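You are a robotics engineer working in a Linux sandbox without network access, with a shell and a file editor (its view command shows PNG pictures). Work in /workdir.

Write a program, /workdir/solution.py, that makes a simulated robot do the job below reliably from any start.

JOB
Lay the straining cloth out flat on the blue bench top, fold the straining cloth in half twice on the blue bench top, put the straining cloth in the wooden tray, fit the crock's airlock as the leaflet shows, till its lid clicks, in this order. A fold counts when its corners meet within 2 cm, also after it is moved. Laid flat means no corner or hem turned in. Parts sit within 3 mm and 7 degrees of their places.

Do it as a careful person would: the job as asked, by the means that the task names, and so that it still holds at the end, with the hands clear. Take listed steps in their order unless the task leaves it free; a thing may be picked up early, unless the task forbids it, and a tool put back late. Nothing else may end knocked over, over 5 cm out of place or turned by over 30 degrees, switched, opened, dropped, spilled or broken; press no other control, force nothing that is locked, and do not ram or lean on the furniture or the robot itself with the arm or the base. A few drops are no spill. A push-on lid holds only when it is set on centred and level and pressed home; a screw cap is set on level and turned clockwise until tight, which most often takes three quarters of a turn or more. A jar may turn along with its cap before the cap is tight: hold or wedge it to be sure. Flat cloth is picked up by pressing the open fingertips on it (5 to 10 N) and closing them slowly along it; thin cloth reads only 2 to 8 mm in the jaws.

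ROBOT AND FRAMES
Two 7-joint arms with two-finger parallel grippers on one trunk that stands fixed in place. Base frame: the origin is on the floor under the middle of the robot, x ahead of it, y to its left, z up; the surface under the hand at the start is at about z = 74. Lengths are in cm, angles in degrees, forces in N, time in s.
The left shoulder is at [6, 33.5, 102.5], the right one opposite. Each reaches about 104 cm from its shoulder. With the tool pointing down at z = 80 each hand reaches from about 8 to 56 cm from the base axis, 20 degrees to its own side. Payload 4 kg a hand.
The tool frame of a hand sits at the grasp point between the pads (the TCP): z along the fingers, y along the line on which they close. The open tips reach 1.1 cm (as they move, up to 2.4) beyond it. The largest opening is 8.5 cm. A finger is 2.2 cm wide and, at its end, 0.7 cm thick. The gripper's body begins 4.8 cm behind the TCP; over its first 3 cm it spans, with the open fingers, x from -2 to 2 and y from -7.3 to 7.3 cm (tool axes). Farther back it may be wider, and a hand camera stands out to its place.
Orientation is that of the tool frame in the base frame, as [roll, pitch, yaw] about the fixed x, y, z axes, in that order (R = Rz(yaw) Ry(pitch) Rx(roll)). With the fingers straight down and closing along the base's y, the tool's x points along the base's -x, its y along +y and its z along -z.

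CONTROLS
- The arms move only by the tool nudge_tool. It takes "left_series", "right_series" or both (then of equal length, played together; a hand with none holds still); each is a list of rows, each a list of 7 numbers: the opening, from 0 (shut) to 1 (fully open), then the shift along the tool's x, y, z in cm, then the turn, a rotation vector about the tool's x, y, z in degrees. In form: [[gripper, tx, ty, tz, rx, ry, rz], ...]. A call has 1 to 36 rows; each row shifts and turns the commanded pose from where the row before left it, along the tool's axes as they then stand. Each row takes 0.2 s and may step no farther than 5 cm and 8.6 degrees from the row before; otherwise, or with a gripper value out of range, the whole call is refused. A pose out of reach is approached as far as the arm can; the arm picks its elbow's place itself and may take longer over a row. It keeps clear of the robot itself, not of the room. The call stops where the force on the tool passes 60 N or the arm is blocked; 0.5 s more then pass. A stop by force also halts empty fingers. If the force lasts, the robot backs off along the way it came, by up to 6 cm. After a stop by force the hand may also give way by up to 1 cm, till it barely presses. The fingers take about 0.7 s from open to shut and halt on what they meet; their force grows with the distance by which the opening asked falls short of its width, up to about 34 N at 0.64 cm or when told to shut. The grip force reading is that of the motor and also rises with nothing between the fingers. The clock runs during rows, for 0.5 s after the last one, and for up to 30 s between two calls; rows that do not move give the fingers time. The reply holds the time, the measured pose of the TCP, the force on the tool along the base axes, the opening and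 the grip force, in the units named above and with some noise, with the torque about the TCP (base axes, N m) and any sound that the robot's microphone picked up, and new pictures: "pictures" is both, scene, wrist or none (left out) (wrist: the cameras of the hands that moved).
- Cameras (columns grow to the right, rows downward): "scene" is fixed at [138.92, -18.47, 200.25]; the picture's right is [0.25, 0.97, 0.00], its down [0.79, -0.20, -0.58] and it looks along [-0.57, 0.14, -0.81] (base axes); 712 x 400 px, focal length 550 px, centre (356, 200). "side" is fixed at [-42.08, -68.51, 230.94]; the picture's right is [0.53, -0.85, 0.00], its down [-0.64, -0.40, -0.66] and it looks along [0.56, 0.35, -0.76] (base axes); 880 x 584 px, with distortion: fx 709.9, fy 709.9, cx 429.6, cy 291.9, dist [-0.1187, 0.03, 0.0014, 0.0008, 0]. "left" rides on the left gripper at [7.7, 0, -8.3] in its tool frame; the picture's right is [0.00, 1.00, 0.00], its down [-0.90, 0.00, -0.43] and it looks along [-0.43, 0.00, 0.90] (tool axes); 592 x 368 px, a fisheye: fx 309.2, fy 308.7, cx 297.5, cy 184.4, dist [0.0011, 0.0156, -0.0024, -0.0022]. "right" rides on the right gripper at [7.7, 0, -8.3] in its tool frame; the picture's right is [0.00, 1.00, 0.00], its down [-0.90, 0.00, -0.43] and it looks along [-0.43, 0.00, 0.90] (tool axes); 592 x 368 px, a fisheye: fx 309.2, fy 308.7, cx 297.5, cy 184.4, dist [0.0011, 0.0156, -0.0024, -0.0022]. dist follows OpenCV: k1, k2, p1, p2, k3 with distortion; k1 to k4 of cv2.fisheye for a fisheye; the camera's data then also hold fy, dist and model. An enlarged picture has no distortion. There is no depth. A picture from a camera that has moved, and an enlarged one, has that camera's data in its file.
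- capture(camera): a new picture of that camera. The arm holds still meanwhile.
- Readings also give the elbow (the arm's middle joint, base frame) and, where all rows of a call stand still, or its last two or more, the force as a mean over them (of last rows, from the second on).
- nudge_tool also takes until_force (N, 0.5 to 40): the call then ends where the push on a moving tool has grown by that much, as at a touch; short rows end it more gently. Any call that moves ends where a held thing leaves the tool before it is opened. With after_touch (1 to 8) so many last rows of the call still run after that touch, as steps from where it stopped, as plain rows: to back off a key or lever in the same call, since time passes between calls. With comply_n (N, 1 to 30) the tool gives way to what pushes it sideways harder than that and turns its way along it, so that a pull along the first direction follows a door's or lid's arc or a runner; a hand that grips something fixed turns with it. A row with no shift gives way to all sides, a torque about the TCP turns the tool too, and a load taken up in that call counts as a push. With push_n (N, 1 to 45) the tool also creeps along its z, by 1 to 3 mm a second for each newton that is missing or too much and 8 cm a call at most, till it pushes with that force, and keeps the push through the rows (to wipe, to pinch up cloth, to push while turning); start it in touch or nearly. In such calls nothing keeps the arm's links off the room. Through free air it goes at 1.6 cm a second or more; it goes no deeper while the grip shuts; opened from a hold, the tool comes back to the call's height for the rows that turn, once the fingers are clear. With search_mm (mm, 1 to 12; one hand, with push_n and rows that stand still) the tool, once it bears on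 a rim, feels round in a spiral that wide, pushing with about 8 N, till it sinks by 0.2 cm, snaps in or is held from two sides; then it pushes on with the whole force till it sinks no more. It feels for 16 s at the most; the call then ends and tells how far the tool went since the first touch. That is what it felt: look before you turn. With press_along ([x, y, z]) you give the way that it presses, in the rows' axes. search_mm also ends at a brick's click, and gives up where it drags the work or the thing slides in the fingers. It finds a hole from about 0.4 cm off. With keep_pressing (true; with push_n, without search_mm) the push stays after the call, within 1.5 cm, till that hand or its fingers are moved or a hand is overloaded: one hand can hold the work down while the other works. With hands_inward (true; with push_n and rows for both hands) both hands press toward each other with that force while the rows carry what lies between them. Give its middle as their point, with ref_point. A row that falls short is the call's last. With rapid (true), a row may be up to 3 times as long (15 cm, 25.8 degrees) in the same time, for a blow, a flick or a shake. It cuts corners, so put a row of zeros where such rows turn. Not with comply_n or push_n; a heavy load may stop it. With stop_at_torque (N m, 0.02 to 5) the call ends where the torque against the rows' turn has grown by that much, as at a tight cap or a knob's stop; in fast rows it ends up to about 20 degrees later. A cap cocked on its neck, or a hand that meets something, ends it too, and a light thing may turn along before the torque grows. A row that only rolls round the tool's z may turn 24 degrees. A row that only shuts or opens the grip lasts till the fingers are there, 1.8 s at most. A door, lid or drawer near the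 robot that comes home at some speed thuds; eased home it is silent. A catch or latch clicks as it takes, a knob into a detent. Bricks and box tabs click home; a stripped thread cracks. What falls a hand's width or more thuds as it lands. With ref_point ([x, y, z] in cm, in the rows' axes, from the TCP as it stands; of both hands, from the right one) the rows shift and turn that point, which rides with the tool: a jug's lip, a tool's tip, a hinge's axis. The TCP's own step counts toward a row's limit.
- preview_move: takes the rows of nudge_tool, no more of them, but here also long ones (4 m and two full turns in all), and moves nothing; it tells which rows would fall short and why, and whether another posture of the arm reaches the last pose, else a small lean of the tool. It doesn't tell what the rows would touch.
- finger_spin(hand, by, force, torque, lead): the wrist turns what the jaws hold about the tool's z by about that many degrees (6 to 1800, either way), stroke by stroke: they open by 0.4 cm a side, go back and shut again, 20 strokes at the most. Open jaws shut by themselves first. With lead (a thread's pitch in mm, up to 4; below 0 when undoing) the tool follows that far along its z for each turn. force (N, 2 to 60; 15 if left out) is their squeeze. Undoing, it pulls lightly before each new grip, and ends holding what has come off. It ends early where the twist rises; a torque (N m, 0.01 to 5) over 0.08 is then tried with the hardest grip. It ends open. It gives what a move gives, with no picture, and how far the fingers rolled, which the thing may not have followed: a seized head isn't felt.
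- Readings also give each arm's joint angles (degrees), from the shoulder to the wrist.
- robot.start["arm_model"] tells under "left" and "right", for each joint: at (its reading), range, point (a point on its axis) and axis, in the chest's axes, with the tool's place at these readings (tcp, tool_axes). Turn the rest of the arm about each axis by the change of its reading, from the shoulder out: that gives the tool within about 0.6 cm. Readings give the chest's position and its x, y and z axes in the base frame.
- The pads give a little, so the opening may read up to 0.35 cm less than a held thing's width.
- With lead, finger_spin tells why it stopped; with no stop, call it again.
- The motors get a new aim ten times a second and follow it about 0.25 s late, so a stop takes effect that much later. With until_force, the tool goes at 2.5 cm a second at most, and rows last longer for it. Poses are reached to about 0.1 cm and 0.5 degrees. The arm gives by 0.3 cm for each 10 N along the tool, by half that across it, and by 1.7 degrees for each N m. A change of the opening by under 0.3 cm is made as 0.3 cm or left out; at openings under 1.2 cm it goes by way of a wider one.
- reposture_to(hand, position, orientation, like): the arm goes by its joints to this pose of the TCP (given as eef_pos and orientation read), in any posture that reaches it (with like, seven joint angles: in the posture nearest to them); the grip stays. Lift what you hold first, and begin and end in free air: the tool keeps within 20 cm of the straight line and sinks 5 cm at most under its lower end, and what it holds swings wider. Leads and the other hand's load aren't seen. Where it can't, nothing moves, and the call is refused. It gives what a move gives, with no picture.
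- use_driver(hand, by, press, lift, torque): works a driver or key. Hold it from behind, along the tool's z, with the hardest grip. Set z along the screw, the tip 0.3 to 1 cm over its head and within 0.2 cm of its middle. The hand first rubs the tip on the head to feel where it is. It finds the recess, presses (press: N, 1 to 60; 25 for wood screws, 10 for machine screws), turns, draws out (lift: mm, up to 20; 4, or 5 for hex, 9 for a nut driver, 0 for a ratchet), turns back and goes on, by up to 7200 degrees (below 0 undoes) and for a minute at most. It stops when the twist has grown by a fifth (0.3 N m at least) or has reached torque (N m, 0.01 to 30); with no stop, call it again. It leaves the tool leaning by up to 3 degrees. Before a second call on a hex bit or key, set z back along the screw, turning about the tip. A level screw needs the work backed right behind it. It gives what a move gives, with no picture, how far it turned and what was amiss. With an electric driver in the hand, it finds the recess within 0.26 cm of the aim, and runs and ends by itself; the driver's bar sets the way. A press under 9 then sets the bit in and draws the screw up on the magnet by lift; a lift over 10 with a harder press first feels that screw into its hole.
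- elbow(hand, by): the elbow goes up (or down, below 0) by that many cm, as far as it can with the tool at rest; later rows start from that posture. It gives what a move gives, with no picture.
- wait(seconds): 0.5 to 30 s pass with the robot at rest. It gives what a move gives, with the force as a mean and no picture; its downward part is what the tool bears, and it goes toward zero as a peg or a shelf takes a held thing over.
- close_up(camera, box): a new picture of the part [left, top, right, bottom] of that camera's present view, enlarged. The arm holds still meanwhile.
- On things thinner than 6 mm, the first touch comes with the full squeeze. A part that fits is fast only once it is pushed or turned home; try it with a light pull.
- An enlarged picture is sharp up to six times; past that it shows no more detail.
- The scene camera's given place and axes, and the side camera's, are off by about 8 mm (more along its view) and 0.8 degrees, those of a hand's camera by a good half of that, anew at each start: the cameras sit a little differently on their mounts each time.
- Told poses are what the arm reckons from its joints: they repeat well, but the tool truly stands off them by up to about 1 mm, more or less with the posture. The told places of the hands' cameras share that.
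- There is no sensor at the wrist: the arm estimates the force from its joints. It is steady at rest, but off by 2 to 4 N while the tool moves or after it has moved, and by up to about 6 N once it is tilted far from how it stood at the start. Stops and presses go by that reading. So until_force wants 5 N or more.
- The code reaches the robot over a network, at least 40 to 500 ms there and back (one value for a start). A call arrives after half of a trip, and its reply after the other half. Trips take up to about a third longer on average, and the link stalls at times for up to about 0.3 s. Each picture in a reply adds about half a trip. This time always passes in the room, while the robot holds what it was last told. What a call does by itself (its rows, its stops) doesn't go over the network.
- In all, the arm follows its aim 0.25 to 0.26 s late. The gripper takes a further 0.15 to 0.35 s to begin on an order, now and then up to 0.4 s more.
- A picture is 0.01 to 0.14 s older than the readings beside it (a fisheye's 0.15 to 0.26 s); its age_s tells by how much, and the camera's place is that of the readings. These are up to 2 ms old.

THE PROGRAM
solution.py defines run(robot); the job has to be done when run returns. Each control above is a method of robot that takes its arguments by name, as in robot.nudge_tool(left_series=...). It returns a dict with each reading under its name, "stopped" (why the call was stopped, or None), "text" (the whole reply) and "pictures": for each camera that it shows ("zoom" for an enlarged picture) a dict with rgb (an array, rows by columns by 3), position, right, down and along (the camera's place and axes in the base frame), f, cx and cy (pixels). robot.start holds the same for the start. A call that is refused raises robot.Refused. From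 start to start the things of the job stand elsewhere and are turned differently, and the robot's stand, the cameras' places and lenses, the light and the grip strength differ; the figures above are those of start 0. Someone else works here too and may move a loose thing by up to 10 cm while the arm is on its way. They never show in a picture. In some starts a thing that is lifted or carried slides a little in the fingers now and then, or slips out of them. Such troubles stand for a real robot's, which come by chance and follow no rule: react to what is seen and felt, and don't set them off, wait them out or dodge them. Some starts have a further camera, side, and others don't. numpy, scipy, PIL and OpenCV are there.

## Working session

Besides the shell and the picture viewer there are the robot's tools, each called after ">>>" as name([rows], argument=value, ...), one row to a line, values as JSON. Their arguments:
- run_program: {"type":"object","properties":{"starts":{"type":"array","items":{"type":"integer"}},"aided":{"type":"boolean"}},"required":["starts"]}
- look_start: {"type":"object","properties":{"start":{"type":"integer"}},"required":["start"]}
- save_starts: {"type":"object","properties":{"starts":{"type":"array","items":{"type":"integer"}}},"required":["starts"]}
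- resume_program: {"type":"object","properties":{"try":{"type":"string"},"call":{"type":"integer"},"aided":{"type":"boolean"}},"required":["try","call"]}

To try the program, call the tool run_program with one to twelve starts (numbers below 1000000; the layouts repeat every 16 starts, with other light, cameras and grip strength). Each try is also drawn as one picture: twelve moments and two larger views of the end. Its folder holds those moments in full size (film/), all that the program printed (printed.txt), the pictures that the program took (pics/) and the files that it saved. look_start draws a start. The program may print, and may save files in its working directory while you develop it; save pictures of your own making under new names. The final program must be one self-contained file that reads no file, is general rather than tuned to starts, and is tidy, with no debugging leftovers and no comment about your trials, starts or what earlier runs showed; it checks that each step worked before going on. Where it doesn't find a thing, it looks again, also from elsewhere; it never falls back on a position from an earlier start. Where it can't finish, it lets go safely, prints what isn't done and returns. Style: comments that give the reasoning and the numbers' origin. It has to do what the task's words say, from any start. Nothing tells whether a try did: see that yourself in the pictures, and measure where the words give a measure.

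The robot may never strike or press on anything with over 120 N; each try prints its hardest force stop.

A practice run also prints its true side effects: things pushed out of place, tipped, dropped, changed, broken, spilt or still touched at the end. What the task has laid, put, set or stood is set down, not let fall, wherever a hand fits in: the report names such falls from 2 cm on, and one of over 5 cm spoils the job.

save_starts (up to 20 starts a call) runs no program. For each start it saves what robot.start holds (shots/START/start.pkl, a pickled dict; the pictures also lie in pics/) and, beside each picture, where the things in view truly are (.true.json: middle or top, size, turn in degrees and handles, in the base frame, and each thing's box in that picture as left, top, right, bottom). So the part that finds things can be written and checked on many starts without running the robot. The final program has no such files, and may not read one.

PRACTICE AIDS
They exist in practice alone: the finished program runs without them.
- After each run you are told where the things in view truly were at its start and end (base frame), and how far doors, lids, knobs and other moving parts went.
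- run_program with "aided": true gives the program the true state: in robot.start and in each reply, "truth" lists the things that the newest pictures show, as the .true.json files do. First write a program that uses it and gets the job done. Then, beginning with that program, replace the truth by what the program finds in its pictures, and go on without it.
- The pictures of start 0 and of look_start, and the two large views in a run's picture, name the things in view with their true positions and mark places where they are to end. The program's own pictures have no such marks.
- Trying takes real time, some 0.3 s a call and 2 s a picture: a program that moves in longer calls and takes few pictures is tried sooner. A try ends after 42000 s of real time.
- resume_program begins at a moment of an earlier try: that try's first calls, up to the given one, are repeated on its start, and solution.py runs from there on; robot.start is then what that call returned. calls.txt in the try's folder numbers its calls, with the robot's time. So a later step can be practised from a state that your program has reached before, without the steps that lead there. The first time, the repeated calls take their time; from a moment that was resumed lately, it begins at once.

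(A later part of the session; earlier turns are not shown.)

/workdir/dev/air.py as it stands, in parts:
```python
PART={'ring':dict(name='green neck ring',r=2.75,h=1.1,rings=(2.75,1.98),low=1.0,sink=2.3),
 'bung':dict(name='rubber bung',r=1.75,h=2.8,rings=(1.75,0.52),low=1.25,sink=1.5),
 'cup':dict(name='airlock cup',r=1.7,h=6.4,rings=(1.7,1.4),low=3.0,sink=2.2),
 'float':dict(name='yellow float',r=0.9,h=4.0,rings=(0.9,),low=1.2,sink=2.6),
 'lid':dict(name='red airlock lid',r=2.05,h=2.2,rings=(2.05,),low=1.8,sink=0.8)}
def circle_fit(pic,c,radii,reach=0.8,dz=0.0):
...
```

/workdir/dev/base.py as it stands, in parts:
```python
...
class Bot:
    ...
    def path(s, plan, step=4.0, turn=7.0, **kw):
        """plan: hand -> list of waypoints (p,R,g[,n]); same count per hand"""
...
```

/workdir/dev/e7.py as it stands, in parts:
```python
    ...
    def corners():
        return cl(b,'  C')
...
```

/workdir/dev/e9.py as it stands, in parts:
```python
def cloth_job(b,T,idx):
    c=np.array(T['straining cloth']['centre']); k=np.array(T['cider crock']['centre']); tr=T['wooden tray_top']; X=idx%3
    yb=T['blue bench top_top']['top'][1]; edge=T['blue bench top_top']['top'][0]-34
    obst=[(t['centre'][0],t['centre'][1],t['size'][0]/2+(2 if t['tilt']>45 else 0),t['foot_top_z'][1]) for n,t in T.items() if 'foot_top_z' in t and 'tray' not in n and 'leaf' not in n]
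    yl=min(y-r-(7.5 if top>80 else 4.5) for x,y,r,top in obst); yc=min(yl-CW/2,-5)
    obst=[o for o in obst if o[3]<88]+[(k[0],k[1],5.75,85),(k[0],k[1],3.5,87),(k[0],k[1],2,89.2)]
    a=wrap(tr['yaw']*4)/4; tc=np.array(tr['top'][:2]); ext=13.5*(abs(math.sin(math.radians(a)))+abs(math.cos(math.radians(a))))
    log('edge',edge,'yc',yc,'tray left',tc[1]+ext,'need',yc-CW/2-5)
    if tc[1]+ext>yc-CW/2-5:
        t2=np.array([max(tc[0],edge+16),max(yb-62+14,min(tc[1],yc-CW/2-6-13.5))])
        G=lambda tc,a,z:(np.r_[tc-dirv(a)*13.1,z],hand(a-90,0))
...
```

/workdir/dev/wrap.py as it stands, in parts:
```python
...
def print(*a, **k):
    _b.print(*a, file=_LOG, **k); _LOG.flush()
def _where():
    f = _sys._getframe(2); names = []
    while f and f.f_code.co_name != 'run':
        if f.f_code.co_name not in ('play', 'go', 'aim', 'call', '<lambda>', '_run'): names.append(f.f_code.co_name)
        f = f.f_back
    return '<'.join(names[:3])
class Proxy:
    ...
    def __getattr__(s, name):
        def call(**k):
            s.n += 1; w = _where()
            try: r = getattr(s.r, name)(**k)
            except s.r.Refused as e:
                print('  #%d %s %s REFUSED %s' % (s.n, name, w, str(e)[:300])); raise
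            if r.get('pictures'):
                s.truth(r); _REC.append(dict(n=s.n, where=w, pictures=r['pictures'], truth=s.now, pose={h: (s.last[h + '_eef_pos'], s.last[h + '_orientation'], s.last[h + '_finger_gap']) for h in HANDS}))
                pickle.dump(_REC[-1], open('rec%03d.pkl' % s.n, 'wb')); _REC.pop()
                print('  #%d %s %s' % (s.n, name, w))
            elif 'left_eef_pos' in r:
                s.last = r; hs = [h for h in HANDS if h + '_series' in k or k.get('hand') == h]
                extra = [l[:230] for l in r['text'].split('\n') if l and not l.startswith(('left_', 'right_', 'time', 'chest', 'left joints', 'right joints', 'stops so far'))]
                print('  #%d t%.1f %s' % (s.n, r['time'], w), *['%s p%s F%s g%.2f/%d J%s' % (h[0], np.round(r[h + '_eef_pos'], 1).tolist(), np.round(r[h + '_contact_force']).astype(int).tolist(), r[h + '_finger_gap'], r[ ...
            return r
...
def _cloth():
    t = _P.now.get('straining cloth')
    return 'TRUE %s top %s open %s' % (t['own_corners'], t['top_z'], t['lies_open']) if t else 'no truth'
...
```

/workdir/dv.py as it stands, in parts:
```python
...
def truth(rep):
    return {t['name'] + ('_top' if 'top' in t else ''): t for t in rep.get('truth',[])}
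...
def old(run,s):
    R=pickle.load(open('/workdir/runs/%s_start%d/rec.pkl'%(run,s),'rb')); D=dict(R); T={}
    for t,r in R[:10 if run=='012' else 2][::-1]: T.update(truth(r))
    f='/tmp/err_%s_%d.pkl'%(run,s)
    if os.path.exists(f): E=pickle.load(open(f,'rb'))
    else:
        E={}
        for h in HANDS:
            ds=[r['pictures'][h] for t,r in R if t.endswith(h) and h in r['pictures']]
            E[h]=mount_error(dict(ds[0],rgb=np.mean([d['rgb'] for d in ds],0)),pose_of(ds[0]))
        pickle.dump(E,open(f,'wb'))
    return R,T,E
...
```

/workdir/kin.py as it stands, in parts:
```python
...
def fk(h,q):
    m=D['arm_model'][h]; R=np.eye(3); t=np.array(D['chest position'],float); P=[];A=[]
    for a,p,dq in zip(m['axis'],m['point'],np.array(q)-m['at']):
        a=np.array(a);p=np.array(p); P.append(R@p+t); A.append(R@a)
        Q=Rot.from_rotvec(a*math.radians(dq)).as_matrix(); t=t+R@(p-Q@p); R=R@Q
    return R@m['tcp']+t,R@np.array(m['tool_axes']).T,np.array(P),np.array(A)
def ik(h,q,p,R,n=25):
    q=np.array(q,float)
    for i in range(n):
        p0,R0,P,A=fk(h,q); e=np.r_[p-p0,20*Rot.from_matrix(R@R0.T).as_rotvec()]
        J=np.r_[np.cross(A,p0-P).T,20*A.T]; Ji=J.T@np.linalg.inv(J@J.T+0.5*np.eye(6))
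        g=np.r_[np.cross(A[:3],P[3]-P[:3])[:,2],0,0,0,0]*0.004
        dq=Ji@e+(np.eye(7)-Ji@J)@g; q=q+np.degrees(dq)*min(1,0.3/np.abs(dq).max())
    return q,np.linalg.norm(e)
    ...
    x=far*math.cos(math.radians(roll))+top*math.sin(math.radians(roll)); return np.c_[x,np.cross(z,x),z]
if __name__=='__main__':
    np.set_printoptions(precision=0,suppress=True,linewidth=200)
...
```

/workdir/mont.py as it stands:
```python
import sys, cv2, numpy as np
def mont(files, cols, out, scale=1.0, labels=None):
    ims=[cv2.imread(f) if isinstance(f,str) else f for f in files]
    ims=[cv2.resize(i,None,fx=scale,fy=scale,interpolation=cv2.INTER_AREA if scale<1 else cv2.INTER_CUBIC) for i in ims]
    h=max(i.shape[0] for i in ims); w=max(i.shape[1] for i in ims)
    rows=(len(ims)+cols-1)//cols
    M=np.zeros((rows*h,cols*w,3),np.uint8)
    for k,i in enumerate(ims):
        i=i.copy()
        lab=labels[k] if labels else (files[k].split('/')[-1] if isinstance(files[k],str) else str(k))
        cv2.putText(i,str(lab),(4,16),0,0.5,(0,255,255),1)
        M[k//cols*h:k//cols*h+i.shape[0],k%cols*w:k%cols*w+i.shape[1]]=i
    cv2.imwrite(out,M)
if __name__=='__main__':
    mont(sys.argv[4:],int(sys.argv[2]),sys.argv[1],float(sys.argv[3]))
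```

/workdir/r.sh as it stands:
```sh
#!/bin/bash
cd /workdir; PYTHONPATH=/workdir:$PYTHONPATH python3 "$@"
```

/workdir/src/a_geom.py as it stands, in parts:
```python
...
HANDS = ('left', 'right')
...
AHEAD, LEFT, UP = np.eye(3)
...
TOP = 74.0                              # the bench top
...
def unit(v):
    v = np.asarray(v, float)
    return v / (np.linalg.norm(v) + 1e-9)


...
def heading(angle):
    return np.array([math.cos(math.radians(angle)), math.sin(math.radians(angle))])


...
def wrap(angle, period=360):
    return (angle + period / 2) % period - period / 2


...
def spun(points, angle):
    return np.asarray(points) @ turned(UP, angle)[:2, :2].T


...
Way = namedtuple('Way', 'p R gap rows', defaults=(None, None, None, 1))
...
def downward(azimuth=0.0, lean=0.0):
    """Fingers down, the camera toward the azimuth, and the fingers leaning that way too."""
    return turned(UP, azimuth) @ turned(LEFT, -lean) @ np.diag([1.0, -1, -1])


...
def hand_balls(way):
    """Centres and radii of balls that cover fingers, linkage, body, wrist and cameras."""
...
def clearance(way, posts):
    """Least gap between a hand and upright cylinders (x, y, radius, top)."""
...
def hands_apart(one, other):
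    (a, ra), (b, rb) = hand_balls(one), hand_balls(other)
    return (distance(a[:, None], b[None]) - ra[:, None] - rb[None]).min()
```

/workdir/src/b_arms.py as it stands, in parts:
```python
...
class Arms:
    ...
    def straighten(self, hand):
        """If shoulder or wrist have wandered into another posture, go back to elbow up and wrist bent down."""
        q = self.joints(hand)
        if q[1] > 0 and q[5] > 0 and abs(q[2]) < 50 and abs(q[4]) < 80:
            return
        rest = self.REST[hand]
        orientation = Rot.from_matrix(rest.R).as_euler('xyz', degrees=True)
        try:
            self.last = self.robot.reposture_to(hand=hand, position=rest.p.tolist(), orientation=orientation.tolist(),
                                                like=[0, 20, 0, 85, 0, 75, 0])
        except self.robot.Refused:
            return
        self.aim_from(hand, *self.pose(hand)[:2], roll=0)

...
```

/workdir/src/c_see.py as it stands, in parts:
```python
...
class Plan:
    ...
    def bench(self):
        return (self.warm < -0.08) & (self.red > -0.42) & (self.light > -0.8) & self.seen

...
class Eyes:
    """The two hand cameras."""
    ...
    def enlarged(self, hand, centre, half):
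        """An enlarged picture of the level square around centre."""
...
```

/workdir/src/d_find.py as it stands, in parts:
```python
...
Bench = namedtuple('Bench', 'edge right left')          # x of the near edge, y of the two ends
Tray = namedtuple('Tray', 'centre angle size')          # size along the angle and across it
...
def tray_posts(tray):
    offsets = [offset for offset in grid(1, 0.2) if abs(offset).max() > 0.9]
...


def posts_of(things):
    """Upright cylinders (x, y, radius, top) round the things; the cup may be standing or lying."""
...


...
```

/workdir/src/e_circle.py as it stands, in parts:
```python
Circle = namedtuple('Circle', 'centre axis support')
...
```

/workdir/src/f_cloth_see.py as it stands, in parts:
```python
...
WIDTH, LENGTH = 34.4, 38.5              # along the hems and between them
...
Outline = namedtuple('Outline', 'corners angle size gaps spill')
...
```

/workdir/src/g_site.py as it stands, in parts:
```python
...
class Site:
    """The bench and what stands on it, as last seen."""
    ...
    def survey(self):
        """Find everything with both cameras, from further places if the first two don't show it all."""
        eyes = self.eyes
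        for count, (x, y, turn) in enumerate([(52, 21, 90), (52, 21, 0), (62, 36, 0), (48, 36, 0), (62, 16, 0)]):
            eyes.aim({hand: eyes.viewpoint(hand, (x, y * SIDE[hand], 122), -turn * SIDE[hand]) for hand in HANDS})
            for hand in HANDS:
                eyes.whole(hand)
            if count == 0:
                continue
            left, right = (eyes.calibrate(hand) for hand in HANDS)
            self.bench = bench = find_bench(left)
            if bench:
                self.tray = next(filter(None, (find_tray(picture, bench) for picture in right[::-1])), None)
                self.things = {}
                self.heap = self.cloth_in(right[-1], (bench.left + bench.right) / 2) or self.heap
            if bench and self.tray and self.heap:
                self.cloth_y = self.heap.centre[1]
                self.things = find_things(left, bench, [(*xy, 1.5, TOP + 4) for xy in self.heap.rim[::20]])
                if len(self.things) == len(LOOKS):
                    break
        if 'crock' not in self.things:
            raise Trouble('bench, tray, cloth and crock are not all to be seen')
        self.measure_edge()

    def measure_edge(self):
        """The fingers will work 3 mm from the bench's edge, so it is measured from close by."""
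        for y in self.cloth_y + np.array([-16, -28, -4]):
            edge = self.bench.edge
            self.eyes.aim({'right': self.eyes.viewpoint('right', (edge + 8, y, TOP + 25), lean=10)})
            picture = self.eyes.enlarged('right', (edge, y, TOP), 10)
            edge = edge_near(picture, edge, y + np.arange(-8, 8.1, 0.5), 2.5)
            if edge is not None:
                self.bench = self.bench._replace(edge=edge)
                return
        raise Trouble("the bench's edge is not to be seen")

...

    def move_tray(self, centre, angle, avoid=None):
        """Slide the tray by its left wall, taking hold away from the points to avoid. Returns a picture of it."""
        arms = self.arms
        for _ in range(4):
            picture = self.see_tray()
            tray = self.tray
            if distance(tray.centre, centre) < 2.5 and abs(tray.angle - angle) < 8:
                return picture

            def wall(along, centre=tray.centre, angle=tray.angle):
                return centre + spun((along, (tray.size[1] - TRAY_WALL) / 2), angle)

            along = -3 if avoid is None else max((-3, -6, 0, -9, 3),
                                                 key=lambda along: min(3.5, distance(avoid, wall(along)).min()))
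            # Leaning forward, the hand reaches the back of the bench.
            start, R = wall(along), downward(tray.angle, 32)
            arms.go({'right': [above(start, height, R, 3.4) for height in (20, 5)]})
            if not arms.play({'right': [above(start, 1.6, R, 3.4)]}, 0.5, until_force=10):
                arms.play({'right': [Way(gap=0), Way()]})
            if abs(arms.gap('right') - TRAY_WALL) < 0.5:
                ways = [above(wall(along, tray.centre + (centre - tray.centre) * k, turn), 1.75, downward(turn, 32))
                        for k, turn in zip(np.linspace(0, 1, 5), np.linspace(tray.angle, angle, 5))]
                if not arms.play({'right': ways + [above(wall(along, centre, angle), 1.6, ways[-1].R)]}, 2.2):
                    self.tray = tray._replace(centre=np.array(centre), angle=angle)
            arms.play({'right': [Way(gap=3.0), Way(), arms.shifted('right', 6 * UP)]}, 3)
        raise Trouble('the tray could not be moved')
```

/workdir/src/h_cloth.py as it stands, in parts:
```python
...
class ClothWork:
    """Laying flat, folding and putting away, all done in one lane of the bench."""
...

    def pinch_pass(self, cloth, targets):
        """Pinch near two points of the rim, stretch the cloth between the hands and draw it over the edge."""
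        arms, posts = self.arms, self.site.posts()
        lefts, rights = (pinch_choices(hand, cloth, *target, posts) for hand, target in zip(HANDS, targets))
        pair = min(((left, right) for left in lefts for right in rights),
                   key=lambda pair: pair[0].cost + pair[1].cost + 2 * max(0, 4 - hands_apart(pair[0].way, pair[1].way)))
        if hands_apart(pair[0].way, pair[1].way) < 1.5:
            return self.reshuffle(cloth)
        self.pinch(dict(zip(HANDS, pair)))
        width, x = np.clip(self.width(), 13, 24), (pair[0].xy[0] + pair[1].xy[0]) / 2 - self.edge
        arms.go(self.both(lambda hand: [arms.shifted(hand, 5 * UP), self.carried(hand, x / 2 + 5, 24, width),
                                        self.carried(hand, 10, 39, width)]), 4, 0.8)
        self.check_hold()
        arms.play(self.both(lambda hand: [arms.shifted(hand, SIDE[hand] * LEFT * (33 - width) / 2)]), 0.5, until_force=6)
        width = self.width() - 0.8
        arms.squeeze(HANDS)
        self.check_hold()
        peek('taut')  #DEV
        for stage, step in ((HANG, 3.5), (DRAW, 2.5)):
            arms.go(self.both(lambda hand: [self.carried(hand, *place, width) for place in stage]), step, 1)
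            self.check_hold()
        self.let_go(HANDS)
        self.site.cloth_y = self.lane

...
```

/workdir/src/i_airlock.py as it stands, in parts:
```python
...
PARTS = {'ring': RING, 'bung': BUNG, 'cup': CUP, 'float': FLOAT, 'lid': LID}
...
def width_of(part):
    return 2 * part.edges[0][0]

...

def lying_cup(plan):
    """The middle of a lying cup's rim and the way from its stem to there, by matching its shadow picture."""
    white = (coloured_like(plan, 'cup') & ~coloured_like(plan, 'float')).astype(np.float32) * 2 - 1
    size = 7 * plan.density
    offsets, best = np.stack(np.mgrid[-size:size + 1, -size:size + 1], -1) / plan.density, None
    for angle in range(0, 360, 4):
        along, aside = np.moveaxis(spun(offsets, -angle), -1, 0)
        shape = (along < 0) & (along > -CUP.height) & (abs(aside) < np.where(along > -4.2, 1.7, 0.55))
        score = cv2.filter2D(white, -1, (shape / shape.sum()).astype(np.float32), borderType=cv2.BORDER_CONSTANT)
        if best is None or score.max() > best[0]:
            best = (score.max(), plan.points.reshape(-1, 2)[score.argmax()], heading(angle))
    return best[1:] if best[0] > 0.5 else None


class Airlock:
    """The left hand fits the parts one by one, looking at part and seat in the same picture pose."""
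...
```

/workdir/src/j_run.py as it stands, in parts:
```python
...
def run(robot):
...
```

```bash
cd /workdir; cat > mock2.py <<'EOF'
import sys,pickle,json,types,collections
from dv import *
import kin
G=globals()
def peek(*a): pass
def note(*a): pass
NAMES={'crock':'cider crock','ring':'green neck ring','lid':'red airlock lid','block':'drilled block','bung':'rubber bung','cup':'airlock cup','float':'yellow float'}
LIM=np.array([175,126,175,145,175,117,175])
def where():
    f=sys._getframe(2); n=[]
    while f and f.f_code.co_name!='run':
        if f.f_code.co_name not in('play','go','aim','<lambda>'): n.append(f.f_code.co_name)
        f=f.f_back
    return n[0] if n else 'run'
class Mock:
    class Refused(Exception): pass
    def __init__(s,i):
        s.T=pickle.load(open('/tmp/layouts.pkl','rb'))[i]; s.start=pickle.load(open('shots/%d/start.pkl'%i,'rb')); s.st=dict(s.start,stopped=None,text='snap'); s.bad=collections.defaultdict(float); s.times=collections.defaultdict(float)
        s.q={h:np.array(s.start[h+'_joint angles']) for h in HANDS}; tb=s.T['blue bench top_top']['top']; s.bench=Bench(tb[0]-34.8,tb[1]-62.8,tb[1]+62.8)
        s.things={n:np.array(s.T[m]['centre'][:2]) for n,m in NAMES.items()}; s.solid=0.3; s.site=None; s.name=None
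    def flag(s,k,v):
        if v>0: s.bad[k]=max(s.bad[k],round(float(v),1))
    def nudge_tool(s,**k):
        json.dumps(k); w=where(); hs=[h for h in HANDS if h+'_series' in k]; n=len(k[hs[0]+'_series']); assert 0<n<=36
        if w=='insert' and 'until_force' in k: pass
        cur={h:Way(np.array(s.st[h+'_eef_pos']),Rot.from_euler('xyz',s.st[h+'_orientation'],degrees=True).as_matrix(),s.st[h+'_finger_gap']) for h in HANDS}
        if w=='pinch_pass' and 'until_force' in k: n=2
        for j in range(n):
            for h in hs:
                r=k[h+'_series'][j]; assert 0<=r[0]<=1 and np.linalg.norm(r[1:4])<=5 and np.linalg.norm(r[4:])<=8.6,r
                c=cur[h]; cur[h]=c=Way(c.p+c.R@r[1:4],c.R@Rot.from_rotvec(r[4:],degrees=True).as_matrix(),r[0]*8.5)
                q0=s.q[h]; s.q[h],e=kin.ik(h,q0,c.p,c.R,4)
                s.flag((w,h,'ik'),e-1); s.flag((w,h,'jump'),abs(s.q[h]-q0).max()-45)
                for a in range(7): s.flag((w,h,'j%d'%(a+1)),abs(s.q[h][a])-LIM[a])
                if s.site and s.site.tray:
                    s.flag((w,h,'things'),0.7-clearance(c,posts_of({a:b for a,b in s.site.things.items() if a!=s.name})))
                    if w!='move_tray': s.flag((w,h,'tray'),0.2-clearance(c,tray_posts(s.site.tray)))
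                C,r=hand_balls(c); C,r=C[[3,4,8,9]+list(range(10,18))],r[[3,4,8,9]+list(range(10,18))]
                dx,dz=s.bench.edge-C[:,0],C[:,2]-TOP
                s.flag((w,h,'bench'),0.1-(np.where((dx>0)&(dz>0),np.hypot(dx,dz),np.maximum(dx,dz))-r).min())
                P=kin.fk(h,s.q[h])[2]; s.flag((w,h,'wall'),P[3:,1].max()+7-s.bench.left)
                s.flag((w,h,'trunk'),16-np.hypot(*P[5,:2]))
            s.flag((w,'hands'),2-hands_apart(cur['left'],cur['right']))
        for h in hs:
            s.st[h+'_eef_pos']=list(cur[h].p); s.st[h+'_orientation']=list(Rot.from_matrix(cur[h].R).as_euler('xyz',degrees=True)); s.st[h+'_joint angles']=list(s.q[h])
            solid={'move_tray':0.75}.get(w,0.3) if s.name is None else width_of(PARTS[s.name])
            s.st[h+'_finger_gap']=max(solid,cur[h].gap); s.st[h+'_gripper_force']=22
        dt=n*0.2+0.75; s.st['time']+=dt; s.times[w]+=dt; return dict(s.st)
    def reposture_to(s,hand,position,orientation,like):
        s.flag(('reposture',hand,str(s.q[hand].round())),1); s.q[hand]=kin.ik(hand,like,np.array(position),downward(),40)[0]
        s.st[hand+'_eef_pos']=position; s.st[hand+'_orientation']=orientation; s.st[hand+'_joint angles']=list(s.q[hand]); return dict(s.st)
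    def capture(s,camera): s.st['time']+=0.6; return s.start
    def close_up(s,camera,box): s.st['time']+=0.6; return {'pictures':{'zoom':s.start['pictures'][camera]}}
class FakeCloth:
    def __init__(s,centre,size,angle=0,open=1,gaps=(0,0,0,0)):
        s.centre=np.array(centre,float); s.size=np.array(size,float); s.angle=angle; s.open=open; s.gaps=np.array(gaps,float); s.mask=None; s.plan=s
        s.corners=s.centre+spun(np.array([(-1,1),(-1,-1),(1,-1),(1,1)])*s.size/2,angle)
        s.rim=np.concatenate([np.linspace(s.corners[k-1],s.corners[k],100) for k in range(4)])
    def at(s,m,p): return (abs(spun(p-s.centre,-s.angle))<s.size/2).all(-1)*1.0
    def outline(s,sizes): return Outline(s.corners,s.angle,s.size,s.gaps,0)
    def hem_ends(s): return [(s.centre+(3,8),np.array([0,1.])),(s.centre+(-2,-8),np.array([0,-1.]))]
def trial(i,deep):
    M=Mock(i); b=M.bench; e=b.edge; t=M.T['wooden tray_top']; tray=Tray(np.array(t['top'][:2]),wrap(t['yaw'],90),np.array([26.5,26.5]))
    heap=FakeCloth(M.T['straining cloth']['centre'][:2],(17,19),0,0.24)
    G['find_bench']=lambda p:b; G['find_tray']=lambda p,_:M.site.tray or tray; G['edge_near']=lambda *a:e
    G['find_things']=lambda p,b,known=(),skip=():{a:c for a,c in M.things.items() if a not in skip}
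    Eyes.calibrate=lambda s,h:s.plain[h][1:]
    Site.cloth_in=lambda s,*a:(setattr(M,'site',s),M.cloth)[1]; M.cloth=heap
    def seq(lane):
        D,W=(LENGTH,WIDTH) if deep else (WIDTH,LENGTH)
        yield heap
        yield FakeCloth((e+22,lane),(D,W),10,0.7,(4,5,1,2))
        yield FakeCloth((e+22,lane),(D,W),-5,0.7,(3,3,9,9))
        yield FakeCloth((e+22,lane),(D,W),-5,0.8,(1,9,9,1))
        yield FakeCloth((e+22,lane),(D,W),4,0.9,(1,1,3,3))
        yield FakeCloth((e+40-D/2,lane),(D,W))
        yield FakeCloth((e-2.8+D/2,lane),(D,W))
        yield FakeCloth((e-2.8+D*0.75,lane),(D/2,W))
        yield FakeCloth((e-2.8+W/2,lane),(W,D/2))
        yield FakeCloth((e-2.8+W*0.75,lane),(W/2,D/2))
        yield FakeCloth((e-2.8+W*0.25,lane),(W/2,D/2))
    cl=ClothWork.choose_lane0 if hasattr(ClothWork,'choose_lane0') else ClothWork.choose_lane; ClothWork.choose_lane0=cl
    def choose(s): M.lane=cl(s); M.seq=seq(M.lane); return M.lane
    ClothWork.choose_lane=choose
    sc=getattr(Site,'sc0',Site.see_cloth); Site.sc0=sc
    def see(s): M.cloth=next(M.seq); return sc(s)
    Site.see_cloth=see; ClothWork.check_in_tray=lambda *a:None
    def locate(s,guess,edges,reach,rise=0,axis=UP,**k):
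        s.eyes.enlarged('left',guess,4); return Circle(guess,axis,0.2 if M.name=='cup' and guess[2]<82 and M.T['airlock cup']['tilt']>45 else 0.9)
    Airlock.locate=locate
    G['lying_cup']=lambda plan:(lambda u:(M.things['cup']+2.9*u,u))(heading(-6) if i==2 else unit(M.things['float']-M.things['cup']))
    f0=getattr(Airlock,'f0',Airlock.fit); Airlock.f0=f0
    def fit(s,name): M.name=name; f0(s,name)
    Airlock.fit=fit
    G['print']=lambda *a,**k:M.out.append(a); M.out=[]
    run(M)
    import builtins
    builtins.print(i,'edge %.1f yb %.0f lane %.0f t %.0f'%(e,b.left-62.8,M.lane-b.left+62.8,M.st['time']),[o for o in M.out if o[0] not in('lane','sunk')],'\n    ',' '.join('%s=%s'%('.'.join(k),v) for k,v in M.bad.items()))
    return M
if __name__=='__main__':
    from multiprocessing import Pool
    def one(a): 
        M=trial(*a); return dict(M.times)
    with Pool(os.cpu_count()) as p: r=p.map(one,[(i,int(sys.argv[1])) for i in (map(int,sys.argv[2:]) if sys.argv[2:] else range(15))])
    print({k:round(v) for k,v in r[0].items()})
EOF
nproc; time OMP_NUM_THREADS=1 ./r.sh mock2.py 1
```

```text
2multiprocessing.pool.RemoteTraceback: 
"""
Traceback (most recent call last):
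  File "/workdir/mock2.py", line 103, in one
    M=trial(*a); return dict(M.times)
  File "/workdir/mock2.py", line 63, in trial
    M=Mock(i); b=M.bench; e=b.edge; t=M.T['wooden tray_top']; tray=Tray(np.array(t['top'][:2]),wrap(t['yaw'],90),np.array([26.5,26.5]))
  File "/workdir/mock2.py", line 18, in __init__
    s.T=pickle.load(open('/tmp/layouts.pkl','rb'))[i]; s.start=pickle.load(open('shots/%d/start.pkl'%i,'rb')); s.st=dict(s.start,stopped=None,text='snap'); s.bad=collections.defaultdict(float); s.times=collections.defaultdict(float)
                    ~~~~^^^^^^^^^^^^^^^^^^^^^^^^^
FileNotFoundError: [Errno 2] No such file or directory: '/tmp/layouts.pkl'
"""

The above exception was the direct cause of the following exception:

Traceback (most recent call last):
  File "/workdir/mock2.py", line 104, in <module>
    with Pool(os.cpu_count()) as p: r=p.map(one,[(i,int(sys.argv[1])) for i in (map(int,sys.argv[2:]) if sys.argv[2:] else range(15))])
                                      ~~~~~^^^^^^^^^^^^^^^^^^^^^^^^^^^^^^^^^^^^^^^^^^^^^^^^^^^^^^^^^^^^^^^^^^^^^^^^^^^^^^^^^^^^^^^^^^^^
FileNotFoundError: [Errno 2] No such file or directory: '/tmp/layouts.pkl'

real	0m0.796s
user	0m0.632s
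sys	0m0.148s
```

```bash
cd /workdir; python3 - <<'EOF'
import json,glob,pickle
from dv import *
L={}
for i in range(15):
    T={}
    for f in glob.glob('shots/%d/pics/*.true.json'%i):
        d=json.load(open(f)); d=d if isinstance(d,list) else d.get('things',d)
        T.update(truth({'truth':d}))
    for run in ('012','011','006'):
        f='runs/%s_start%d/rec.pkl'%(run,i)
        if os.path.exists(f):
            for t,r in pickle.load(open(f,'rb'))[:4]:
                for k,v in truth(r).items(): T.setdefault(k,v)
    L[i]=T
pickle.dump(L,open('/tmp/layouts.pkl','wb'))
EOF
time OMP_NUM_THREADS=1 ./r.sh mock2.py 1 2>&1 | tail -50
```

```text
Stopped: bench, tray, cloth and crock are not all to be seen. Not done: lay the cloth flat, fold it twice, put it in the tray, fit the ring, fit the bung, fit the cup, fit the float, fit the lid.
crock 0.35 ring 0.8 lid 0.88 block 0.88 bung 0.42 cup 0.87 float 0.88 lane -17.069999999999993 bench Bench(edge=np.float64(37.25956521739133), right=np.float64(-62.86999999999999), left=np.float64(62.730000000000004)) Tray(centre=array([ 57.88810155, -32.12002348]), angle=np.float64(-4.0), size=array([26.06505983, 25.18310552])) {'crock': array([74.35333333, 19.71      ]), 'ring': array([50.15724138, 15.9437931 ]), 'lid': array([55.75320755, 43.02433962]), 'block': array([45.27809524, 40.74428571]), 'bung': array([68.54, 44.93]), 'cup': array([60.03411765, 31.64176471]), 'float': array([58.03354839, 25.00096774])}
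Starting over with the cloth: the tray could not be moved
Starting over with the cloth: the tray could not be moved
Starting over with the cloth: the tray could not be moved
Stopped: three goes at the cloth failed. Not done: lay the cloth flat, fold it twice, put it in the tray, fit the ring, fit the bung, fit the cup, fit the float, fit the lid.
4 edge 37.2 yb 0 lane -17 t 231 [] 
     
Stopped: bench, tray, cloth and crock are not all to be seen. Not done: lay the cloth flat, fold it twice, put it in the tray, fit the ring, fit the bung, fit the cup, fit the float, fit the lid.
Stopped: bench, tray, cloth and crock are not all to be seen. Not done: lay the cloth flat, fold it twice, put it in the tray, fit the ring, fit the bung, fit the cup, fit the float, fit the lid.
crock 0.39 ring 0.79 lid 0.88 block 0.87 bung 0.47 cup 0.83 float 0.82 lane -21.97 bench Bench(edge=np.float64(36.760625000000005), right=np.float64(-68.77), left=np.float64(56.83)) Tray(centre=array([ 60.26187889, -43.71074663]), angle=np.float64(27.0), size=array([26.8       , 25.41216065])) {'crock': array([68.99235294, 16.41470588]), 'ring': array([56.27      , 19.96846154]), 'lid': array([62.49083333, 41.2425    ]), 'block': array([46.00913043, 35.36043478]), 'bung': array([60.64826087, 29.0126087 ]), 'cup': array([50.68219512, 15.11780488]), 'float': array([63.60870968, 34.28806452])}
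Starting over with the cloth: the tray could not be moved
Starting over with the cloth: the tray could not be moved
Starting over with the cloth: the tray could not be moved
Stopped: three goes at the cloth failed. Not done: lay the cloth flat, fold it twice, put it in the tray, fit the ring, fit the bung, fit the cup, fit the float, fit the lid.
2 edge 37.2 yb -5 lane -17 t 224 [] 
     see_tray.right.j7=32.6 move_tray.right.j5=84.0 move_tray.right.j7=126.0 see_tray.right.j5=34.4 move_tray.right.ik=1.9 lay_down.right.j5=35.8 lay_down.right.j7=35.4 rest.right.j5=31.8 rest.right.j7=33.2 reposture.right.[  13.   18.   14.   90. -184.  -73.  182.]=1.0
crock 0.43 ring 0.78 lid 0.88 block 0.87 bung 0.47 cup 0.59 float 0.88 Stopped: the bench's edge is not to be seen. Not done: lay the cloth flat, fold it twice, put it in the tray, fit the ring, fit the bung, fit the cup, fit the float, fit the lid.
crock 0.48 ring 0.73 lid 0.88 block 0.87 bung 0.37 cup 0.88 float 0.88 Stopped: the bench's edge is not to be seen. Not done: lay the cloth flat, fold it twice, put it in the tray, fit the ring, fit the bung, fit the cup, fit the float, fit the lid.
Stopped: bench, tray, cloth and crock are not all to be seen. Not done: lay the cloth flat, fold it twice, put it in the tray, fit the ring, fit the bung, fit the cup, fit the float, fit the lid.
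crock 0.33 ring 0.79 lid 0.69 block 0.83 bung 0.16 cup 0.7 float 0.72 crock 0.38 ring 0.82 lid 0.5 block 0.78 bung 0.29 cup 0.73 float 0.75 Stopped: the bench's edge is not to be seen. Not done: lay the cloth flat, fold it twice, put it in the tray, fit the ring, fit the bung, fit the cup, fit the float, fit the lid.
Stopped: bench, tray, cloth and crock are not all to be seen. Not done: lay the cloth flat, fold it twice, put it in the tray, fit the ring, fit the bung, fit the cup, fit the float, fit the lid.
multiprocessing.pool.RemoteTraceback: 
"""
Traceback (most recent call last):
  File "/workdir/mock2.py", line 103, in one
    M=trial(*a); return dict(M.times)
  File "/workdir/mock2.py", line 98, in trial
    builtins.print(i,'edge %.1f yb %.0f lane %.0f t %.0f'%(e,b.left-62.8,M.lane-b.left+62.8,M.st['time']),[o for o in M.out if o[0] not in('lane','sunk')],'\n    ',' '.join('%s=%s'%('.'.join(k),v) for k,v in M.bad.items()))
                                                                         ^^^^^^
AttributeError: 'Mock' object has no attribute 'lane'
"""

The above exception was the direct cause of the following exception:

Traceback (most recent call last):
  File "/workdir/mock2.py", line 104, in <module>
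    with Pool(os.cpu_count()) as p: r=p.map(one,[(i,int(sys.argv[1])) for i in (map(int,sys.argv[2:]) if sys.argv[2:] else range(15))])
                                      ~~~~~^^^^^^^^^^^^^^^^^^^^^^^^^^^^^^^^^^^^^^^^^^^^^^^^^^^^^^^^^^^^^^^^^^^^^^^^^^^^^^^^^^^^^^^^^^^^
AttributeError: 'Mock' object has no attribute 'lane'
real	0m29.749s
user	0m54.143s
sys	0m2.555s
```

```bash
cd /workdir; sed -i 's/^G=globals()/import dv; G=dv.__dict__/; s/^def peek(\*a): pass/G["peek"]=G["note"]=lambda *a:None/; /^def note(\*a): pass/d' mock2.py; time OMP_NUM_THREADS=1 ./r.sh mock2.py 1 2>&1 | tail -50
```

```text
multiprocessing.pool.RemoteTraceback: 
"""
Traceback (most recent call last):
  File "/workdir/mock2.py", line 102, in one
    M=trial(*a); return dict(M.times)
  File "/workdir/mock2.py", line 95, in trial
    run(M)
    ~~~^^^
  File "/workdir/src/j_run.py", line 36, in run
    site.survey()
    ~~~~~~~~~~~^^
  File "/workdir/src/g_site.py", line 24, in survey
    self.tray = next(filter(None, (find_tray(picture, bench) for picture in right[::-1])), None)
                ~~~~^^^^^^^^^^^^^^^^^^^^^^^^^^^^^^^^^^^^^^^^^^^^^^^^^^^^^^^^^^^^^^^^^^^^^^^^^^^^
  File "/workdir/src/g_site.py", line 24, in <genexpr>
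    self.tray = next(filter(None, (find_tray(picture, bench) for picture in right[::-1])), None)
                                   ~~~~~~~~~^^^^^^^^^^^^^^^^
  File "/workdir/mock2.py", line 64, in <lambda>
    G['find_bench']=lambda p:b; G['find_tray']=lambda p,_:M.site.tray or tray; G['edge_near']=lambda *a:e
                                                          ^^^^^^^^^^^
AttributeError: 'NoneType' object has no attribute 'tray'
"""

The above exception was the direct cause of the following exception:

Traceback (most recent call last):
  File "/workdir/mock2.py", line 103, in <module>
    with Pool(os.cpu_count()) as p: r=p.map(one,[(i,int(sys.argv[1])) for i in (map(int,sys.argv[2:]) if sys.argv[2:] else range(15))])
                                      ~~~~~^^^^^^^^^^^^^^^^^^^^^^^^^^^^^^^^^^^^^^^^^^^^^^^^^^^^^^^^^^^^^^^^^^^^^^^^^^^^^^^^^^^^^^^^^^^^
AttributeError: 'NoneType' object has no attribute 'tray'
real	0m1.413s
user	0m1.896s
sys	0m0.123s
```

```bash
cd /workdir; sed -i 's/lambda p,_:M.site.tray or tray/lambda p,_:M.site.tray if M.site else tray/' mock2.py; time OMP_NUM_THREADS=1 ./r.sh mock2.py 1 2>&1 | tail -50 | cut -c1-1500
```

```text
0 edge 37.2 yb -10 lane -13 t 511 [('Done.',)] 
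     see_cloth.right.j6=40.2 slide.right.j6=72.4 slide.right.j2=1.5 take_corners.right.j6=78.9 take_corners.right.j3=1.2 face_pass.right.j3=1.0 let_go_of_faces.right.j3=1.9 rest.right.j3=17.8 rest.left.j7=14.8 rest.right.j5=9.2 reposture.right.[  -3.   19. -193.  -89.  184.   73.  -10.]=1.0 let_go_of_faces.left.j7=7.3 fold.left.j7=0.3 put_in_tray.left.tray=0.3 put_in_tray.right.tray=0.3 let_go_of_faces.left.tray=1.2 let_go_of_faces.right.tray=1.2 insert.left.things=1.1 seat_home.left.things=0.5 push.left.things=1.0
1 edge 32.2 yb 0 lane -15 t 512 [('Done.',)] 
     pinch.left.j1=56.3 pinch_pass.left.j1=62.8 pinch_pass.left.j3=20.5 let_go.left.j1=23.8 let_go.left.j3=4.0 let_go.right.tray=0.9 see_cloth.left.j1=64.6 see_cloth.left.j3=18.9 pinch.left.j3=7.1 slide.left.j1=66.8 slide.left.j3=22.5 take_corners.left.j1=45.8 take_corners.left.j3=8.9 take_corners.left.j4=5.6 face_pass.left.j1=25.6 face_pass.left.j3=10.4 face_pass.left.j4=1.6 face_pass.right.tray=0.4 let_go_of_faces.left.j1=18.0 let_go_of_faces.left.j3=8.3 let_go_of_faces.right.tray=1.2 rest.left.j1=14.5 rest.left.j3=6.3 rest.left.j7=6.4 reposture.left.[167. -18. 163.  90.   6.  72.  -5.]=1.0 put_in_tray.left.tray=0.3 put_in_tray.right.tray=0.3 let_go_of_faces.left.tray=1.2 insert.left.things=1.1 seat_home.left.things=0.5 push.left.things=1.0
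4 edge 37.2 yb 0 lane -16 t 511 [('Done.',)] 
     let_go.right.tray=1.3 see_cloth.right.j6=42.5 slide.right.j6=73.5 slide.right.j2=1.5 take_corners.right.j6=80.2 take_corners.right.j3=2.1 face_pass.right.j3=1.0 face_pass.right.tray=0.3 let_go_of_faces.right.j3=1.4 let_go_of_faces.right.tray=1.2 rest.right.j3=17.6 rest.right.j5=9.1 reposture.right.[  -3.   19. -193.  -89.  184.   73.  -10.]=1.0 rest.left.j7=12.6 let_go_of_faces.left.j7=4.9 put_in_tray.left.tray=0.3 put_in_tray.right.tray=0.3 let_go_of_faces.left.tray=1.2 insert.left.things=1.1 seat_home.left.things=0.5 push.left.things=1.0
5 edge 37.2 yb 0 lane -16 t 512 [('Done.',)] 
     let_go.right.tray=1.3 see_cloth.right.j6=42.5 slide.right.j6=73.5 slide.right.j2=1.5 take_corners.right.j6=80.2 take_corners.right.j3=2.1 face_pass.right.j3=1.0 face_pass.right.tray=0.3 let_go_of_faces.right.j3=1.4 let_go_of_faces.right.tray=1.2 rest.right.j3=17.6 rest.right.j5=9.1 reposture.right.[  -3.   19. -193.  -89.  184.   73.  -10.]=1.0 rest.left.j7=12.6 let_go_of_faces.left.j7=4.9 put_in_tray.left.tray=0.3 put_in_tray.right.tray=0.3 let_go_of_faces.left.tray=1.2 insert.left.things=1.1 seat_home.left.things=0.5 push.left.things=1.0
8 edge 37.2 yb -10 lane -14 t 513 [('Done.',)] 
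     let_go.right.tray=0.3 see_cloth.right.ik=0.0 see_cloth.right.j6=39.7 slide.right.j6=72.1 slide.right.j2=1.4 take_corners.right.j6=78.6 take_corners.right.j3=1.3 face_pass.right.j3=1.1 face_pass.right.j6=0.6 face_pass.right.tray=0.0 let_go_of_faces.right.j3=1.9 let_go_of_faces.right.tray=1.2 rest.right.j3=17.7 rest.left.j7=14.0 rest.right.j5=9.2 reposture.right.[  -3.   19. -193.  -89.  184.   73.  -10.]=1.0 let_go_of_faces.left.j7=6.6 put_in_tray.left.tray=0.3 put_in_tray.right.tray=0.3 let_go_of_faces.left.tray=1.2 insert.left.things=1.1 seat_home.left.things=0.5 push.left.things=1.0
9 edge 37.2 yb -10 lane -13 t 513 [('Done.',)] 
     see_cloth.right.j6=40.2 slide.right.j6=72.4 slide.right.j2=1.5 take_corners.right.j6=78.9 take_corners.right.j3=1.2 face_pass.right.j3=1.0 let_go_of_faces.right.j3=1.9 rest.right.j3=17.8 rest.left.j7=14.8 rest.right.j5=9.2 reposture.right.[  -3.   19. -193.  -89.  184.   73.  -10.]=1.0 let_go_of_faces.left.j7=7.3 fold.left.j7=0.3 put_in_tray.left.tray=0.3 put_in_tray.right.tray=0.3 let_go_of_faces.left.tray=1.2 let_go_of_faces.right.tray=1.2 rest.right.j7=1.4 reposture.right.[  17.   18.   19.   90.  174.  -73. -176.]=1.0 insert.left.things=1.1 seat_home.left.things=0.5 push.left.things=1.0
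12 edge 42.2 yb -10 lane -13 t 514 [('Done.',)] 
     see_cloth.right.j6=37.8 slide.right.j6=53.1 take_corners.right.j3=4.6 face_pass.right.j3=3.0 let_go_of_faces.right.j3=3.3 rest.right.j3=16.2 rest.right.j5=8.7 reposture.right.[  -2.   18. -191.  -89.  184.   73.   -9.]=1.0 rest.left.j7=9.3 let_go_of_faces.left.j7=1.9 put_in_tray.left.tray=0.3 put_in_tray.right.tray=0.3 let_go_of_faces.left.tray=1.2 let_go_of_faces.right.tray=1.2 insert.left.things=1.1 seat_home.left.things=0.5 push.left.things=1.0
13 edge 32.2 yb -5 lane -17 t 515 [('Done.',)] 
     pinch_pass.right.tray=0.1 let_go.right.tray=1.8 take_corners.left.j4=3.2 face_pass.right.j6=2.0 face_pass.right.tray=0.5 let_go_of_faces.right.tray=1.3 let_go_of_faces.left.j7=7.0 rest.left.j7=14.4 put_in_tray.left.tray=0.3 put_in_tray.right.tray=0.3 let_go_of_faces.left.tray=1.2 insert.left.things=1.1 seat_home.left.things=0.5 push.left.things=1.0
2 edge 37.2 yb -5 lane -16 t 520 [('Done.',)] 
     see_tray.right.j7=20.8 see_cloth.right.j5=224.8 see_cloth.right.j7=95.6 pinch.right.j5=222.8 pinch.right.j7=91.1 pinch_pass.right.j5=196.6 pinch_pass.right.j7=40.5 let_go.right.j5=196.0 let_go.right.j7=19.7 let_go.right.tray=1.3 see_cloth.right.j6=41.3 pinch.right.j6=79.0 pinch_pass.right.j3=18.0 let_go.right.j3=5.7 see_cloth.right.j3=6.8 pinch.right.j3=28.6 pinch.right.j2=4.3 pinch_pass.right.j6=89.7 let_go.right.j6=3.1 slide.right.j5=203.9 slide.right.j7=96.2 slide.right.j3=16.7 slide.right.j6=74.1 slide.right.j2=0.5 take_corners.right.j3=7.9 take_corners.right.j5=139.7 take_corners.right.j6=81.1 take_corners.right.j7=106.2 face_pass.right.j5=50.4 face_pass.right.j7=83.6 face_pass.right.tray=0.3 let_go_of_faces.right.j5=44.0 let_go_of_faces.right.tray=1.2 rest.right.j5=42.2 rest.left.j7=14.3 reposture.right.[  -7.   19.  -13.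   89. -176.  -73.  173.]=1.0 let_go_of_faces.left.j7=6.7 put_in_tray.left.tray=0.3 put_in_tray.right.tray=0.3 let_go_of_faces.left.tray=1.2 rest.right.j7=3.5 reposture.right.[  12.   18.   13.   90.  176.  -73. -179.]=1.0 insert.left.things=1.1 seat_home.left.things=0.5 push.left.things=1.0
3 edge 37.2 yb -5 lane -16 t 513 [('Done.',)] 
     let_go.right.tray=1.3 see_cloth.right.j6=41.0 pinch.right.j6=78.7 pinch_pass.right.j5=22.8 pinch_pass.right.j3=18.5 let_go.right.j3=6.3 let_go.right.j5=16.5 see_cloth.right.j3=7.4 see_cloth.right.j5=46.2 pinch.right.j5=44.4 pinch.right.j3=28.0 pinch.right.j2=4.2 pinch_pass.right.j6=89.7 let_go.right.j6=2.7 slide.right.j5=28.2 slide.right.j3=22.8 slide.right.j6=73.5 slide.right.j2=0.6 take_corners.right.j3=6.5 take_corners.right.j6=80.1 face_pass.right.tray=0.3 let_go_of_faces.right.tray=1.2 rest.left.j7=14.3 let_go_of_faces.left.j7=6.7 put_in_tray.left.tray=0.3 put_in_tray.right.tray=0.3 let_go_of_faces.left.tray=1.2 insert.left.things=1.1 seat_home.left.things=0.5 push.left.things=1.0
6 edge 32.2 yb 0 lane -20 t 512 [('Done.',)] 
     pinch_pass.right.tray=1.7 let_go.right.tray=1.8 take_corners.left.j4=4.2 face_pass.right.j6=0.4 face_pass.right.tray=1.4 let_go_of_faces.right.tray=1.9 rest.left.j7=12.0 let_go_of_faces.left.j7=4.6 put_in_tray.left.tray=0.3 put_in_tray.right.tray=0.3 let_go_of_faces.left.tray=1.2 insert.left.things=1.2 seat_home.left.things=0.7 push.left.things=1.0
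7 edge 42.2 yb 5 lane -13 t 521 [('Done.',)] 
     see_cloth.right.j6=30.6 slide.right.j6=50.6 take_corners.right.j3=6.7 face_pass.right.j3=4.6 let_go_of_faces.right.j3=1.5 rest.right.j3=15.9 rest.right.j5=8.6 reposture.right.[  -2.   18. -191.  -89.  184.   73.   -9.]=1.0 rest.left.j7=6.0 put_in_tray.left.tray=0.3 put_in_tray.right.tray=0.3 let_go_of_faces.left.tray=1.2 let_go_of_faces.right.tray=1.2 insert.left.things=1.1 seat_home.left.things=0.5 push.left.things=1.0 pick.left.things=0.3
10 edge 37.2 yb 0 lane -17 t 516 [('Done.',)] 
     survey.left.wall=4.7 let_go.right.tray=1.7 face_pass.right.tray=0.4 let_go_of_faces.right.tray=1.2 rest.left.j7=13.8 let_go_of_faces.left.j7=6.0 put_in_tray.left.tray=0.3 put_in_tray.right.tray=0.3 let_go_of_faces.left.tray=1.2 reposture.right.[  25.   19.   31.   90.  170.  -73. -172.]=1.0 insert.left.things=1.1 seat_home.left.things=0.5 push.left.things=1.0
11 edge 32.2 yb -15 lane -15 t 516 [('Done.',)] 
     let_go.right.tray=0.9 take_corners.right.j6=0.7 face_pass.right.j6=8.4 face_pass.right.tray=0.3 let_go_of_faces.right.tray=1.2 let_go_of_faces.left.j7=14.2 rest.left.j7=21.6 fold.left.j7=7.6 take_corners.right.j3=6.0 put_in_tray.right.j3=12.7 put_in_tray.left.tray=0.3 put_in_tray.right.tray=0.3 let_go_of_faces.left.tray=1.2 let_go_of_faces.right.j3=5.2 rest.right.j3=6.6 rest.right.j1=5.3 reposture.right.[180. -18. 181.  90.  -0.  72.   1.]=1.0 insert.left.things=1.1 seat_home.left.things=0.5 push.left.things=1.0
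14 edge 42.2 yb -5 lane -20 t 516 [('Done.',)] 
     pinch_pass.right.tray=1.2 let_go.right.tray=1.5 see_cloth.right.j6=39.2 slide.right.j6=52.7 take_corners.right.j3=4.5 face_pass.right.j3=3.9 face_pass.right.j6=0.5 face_pass.right.tray=0.9 let_go_of_faces.right.j3=4.0 let_go_of_faces.right.tray=1.5 let_go_of_faces.left.things=0.3 rest.right.j3=16.1 rest.right.j5=8.7 reposture.right.[  -2.   18. -191.  -89.  184.   73.   -9.]=1.0 rest.left.j7=9.9 let_go_of_faces.left.j7=2.6 put_in_tray.left.tray=0.3 put_in_tray.right.tray=0.3 let_go_of_faces.left.tray=1.2 insert.left.things=1.1 seat_home.left.things=0.5 push.left.things=1.0
{'survey': 7, 'measure_edge': 2, 'see_tray': 17, 'move_tray': 35, 'see_cloth': 41, 'pinch': 36, 'pinch_pass': 46, 'let_go': 8, 'slide': 60, 'take_corners': 35, 'face_pass': 13, 'let_go_of_faces': 13, 'rest': 26, 'fold': 14, 'put_in_tray': 13, 'see_things': 4, 'reach_standing': 14, 'pick': 24, 'fit': 16, 'sight': 6, 'insert': 24, 'seat_home': 16, 'push': 11, 'run': 2}
real	1m45.564s
user	3m18.662s
sys	0m0.182s
```

```bash
cd /workdir; grep -h "OFF" runs/01[0-4]*/log.txt runs/00[6-9]*/log.txt | grep -i "reach\|short\|limit" | cut -c1-520 | head -12; python3 -c "
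import pickle
d=pickle.load(open('shots/0/start.pkl','rb')); print(d['arm_model']['left']['range']); print(d['text'][:1500])"; grep -h -i "short\|reach" runs/007_start9/log.txt | cut -c1-400 | head -10
```

```text
OFF 0 {'left': [47.89, 45.78], 'right': [43.94, 25.2]} stopped in row 1 (right hand): the force on the tool passed its limit at 60 N (the readings are from after the stop); the commanded pose is now the measured one [] [[23.3, 71.1, -4.4, 45.3, -15.6, 31.7, 32.6], [54.4, 52.7, 33.9, 106.9, 53.8, -6.5, -94.2]]
OFF 0 {'left': [24.31, 8.8], 'right': [23.6, 3.52]} stopped in row 19 (right hand): the arm was blocked (hand on the other arm); the commanded pose is now the measured one ['right hand out of reach, approached as far as the arm can: row 19 (row 19: the arm would meet the other arm; short by 1.7 cm and 0.0 degrees)'] [[67.4, 31.8, 14.7, 47.6, 7.4, 92.6, -59.1], [-7.7, -6.2, -24.4, 95.6, -0.3, 77.0, -17.1]]
[[-175.0, 175.0], [-126.0, 126.0], [-175.0, 175.0], [2.0, 145.0], [-175.0, 175.0], [-117.0, 117.0], [-175.0, 175.0]]
time: 0.0
left_eef_pos: [42.64, 17.24, 109.72]
left_orientation: [179.9, -0.1, -179.9]
left_contact_force: [0.0, 0.0, 0.0]
left_ft_torque: [0.0, 0.0, 0.0]
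left_finger_gap: 8.52
left_gripper_force: 0.0
left_joint angles: [0.0, 14.2, -30.5, 82.8, 7.2, 85.0, 149.6]
left_elbow: [15.98, 33.62, 143.38]
right_eef_pos: [41.95, -18.85, 108.36]
right_orientation: [179.9, 0.1, 180.0]
right_contact_force: [0.0, 0.0, 0.0]
right_ft_torque: [0.0, 0.0, 0.0]
right_finger_gap: 8.52
right_gripper_force: 0.1
right_joint angles: [-21.2, 18.1, -58.0, 86.8, 15.4, 83.5, 142.7]
right_elbow: [17.41, -38.31, 142.59]
chest position: [-0.01, -0.0, 102.48]
chest axes: [[1.0, 0.0, 0.0], [0.0, 1.0, 0.0], [0.0, 0.0, 1.0]]
    right hand out of reach, approached as far as the arm can: row 5 (row 5: joint 4 at its end (1 is at the shoulder); short by 2.6 cm and 0.0 degrees)
    right hand out of reach, approached as far as the arm can: row 1 (row 1: joint 4 at its end (1 is at the shoulder); short by 0.2 cm and 5.0 degrees)
    left hand out of reach, approached as far as the arm can: row 1 (row 1: the arm would meet the other arm; short by 2.6 cm and 3.0 degrees) | right hand out of reach, approached as far as the arm can: row 1 (row 1: the arm would meet the other arm; short by 2.3 cm and 3.0 degrees)
```

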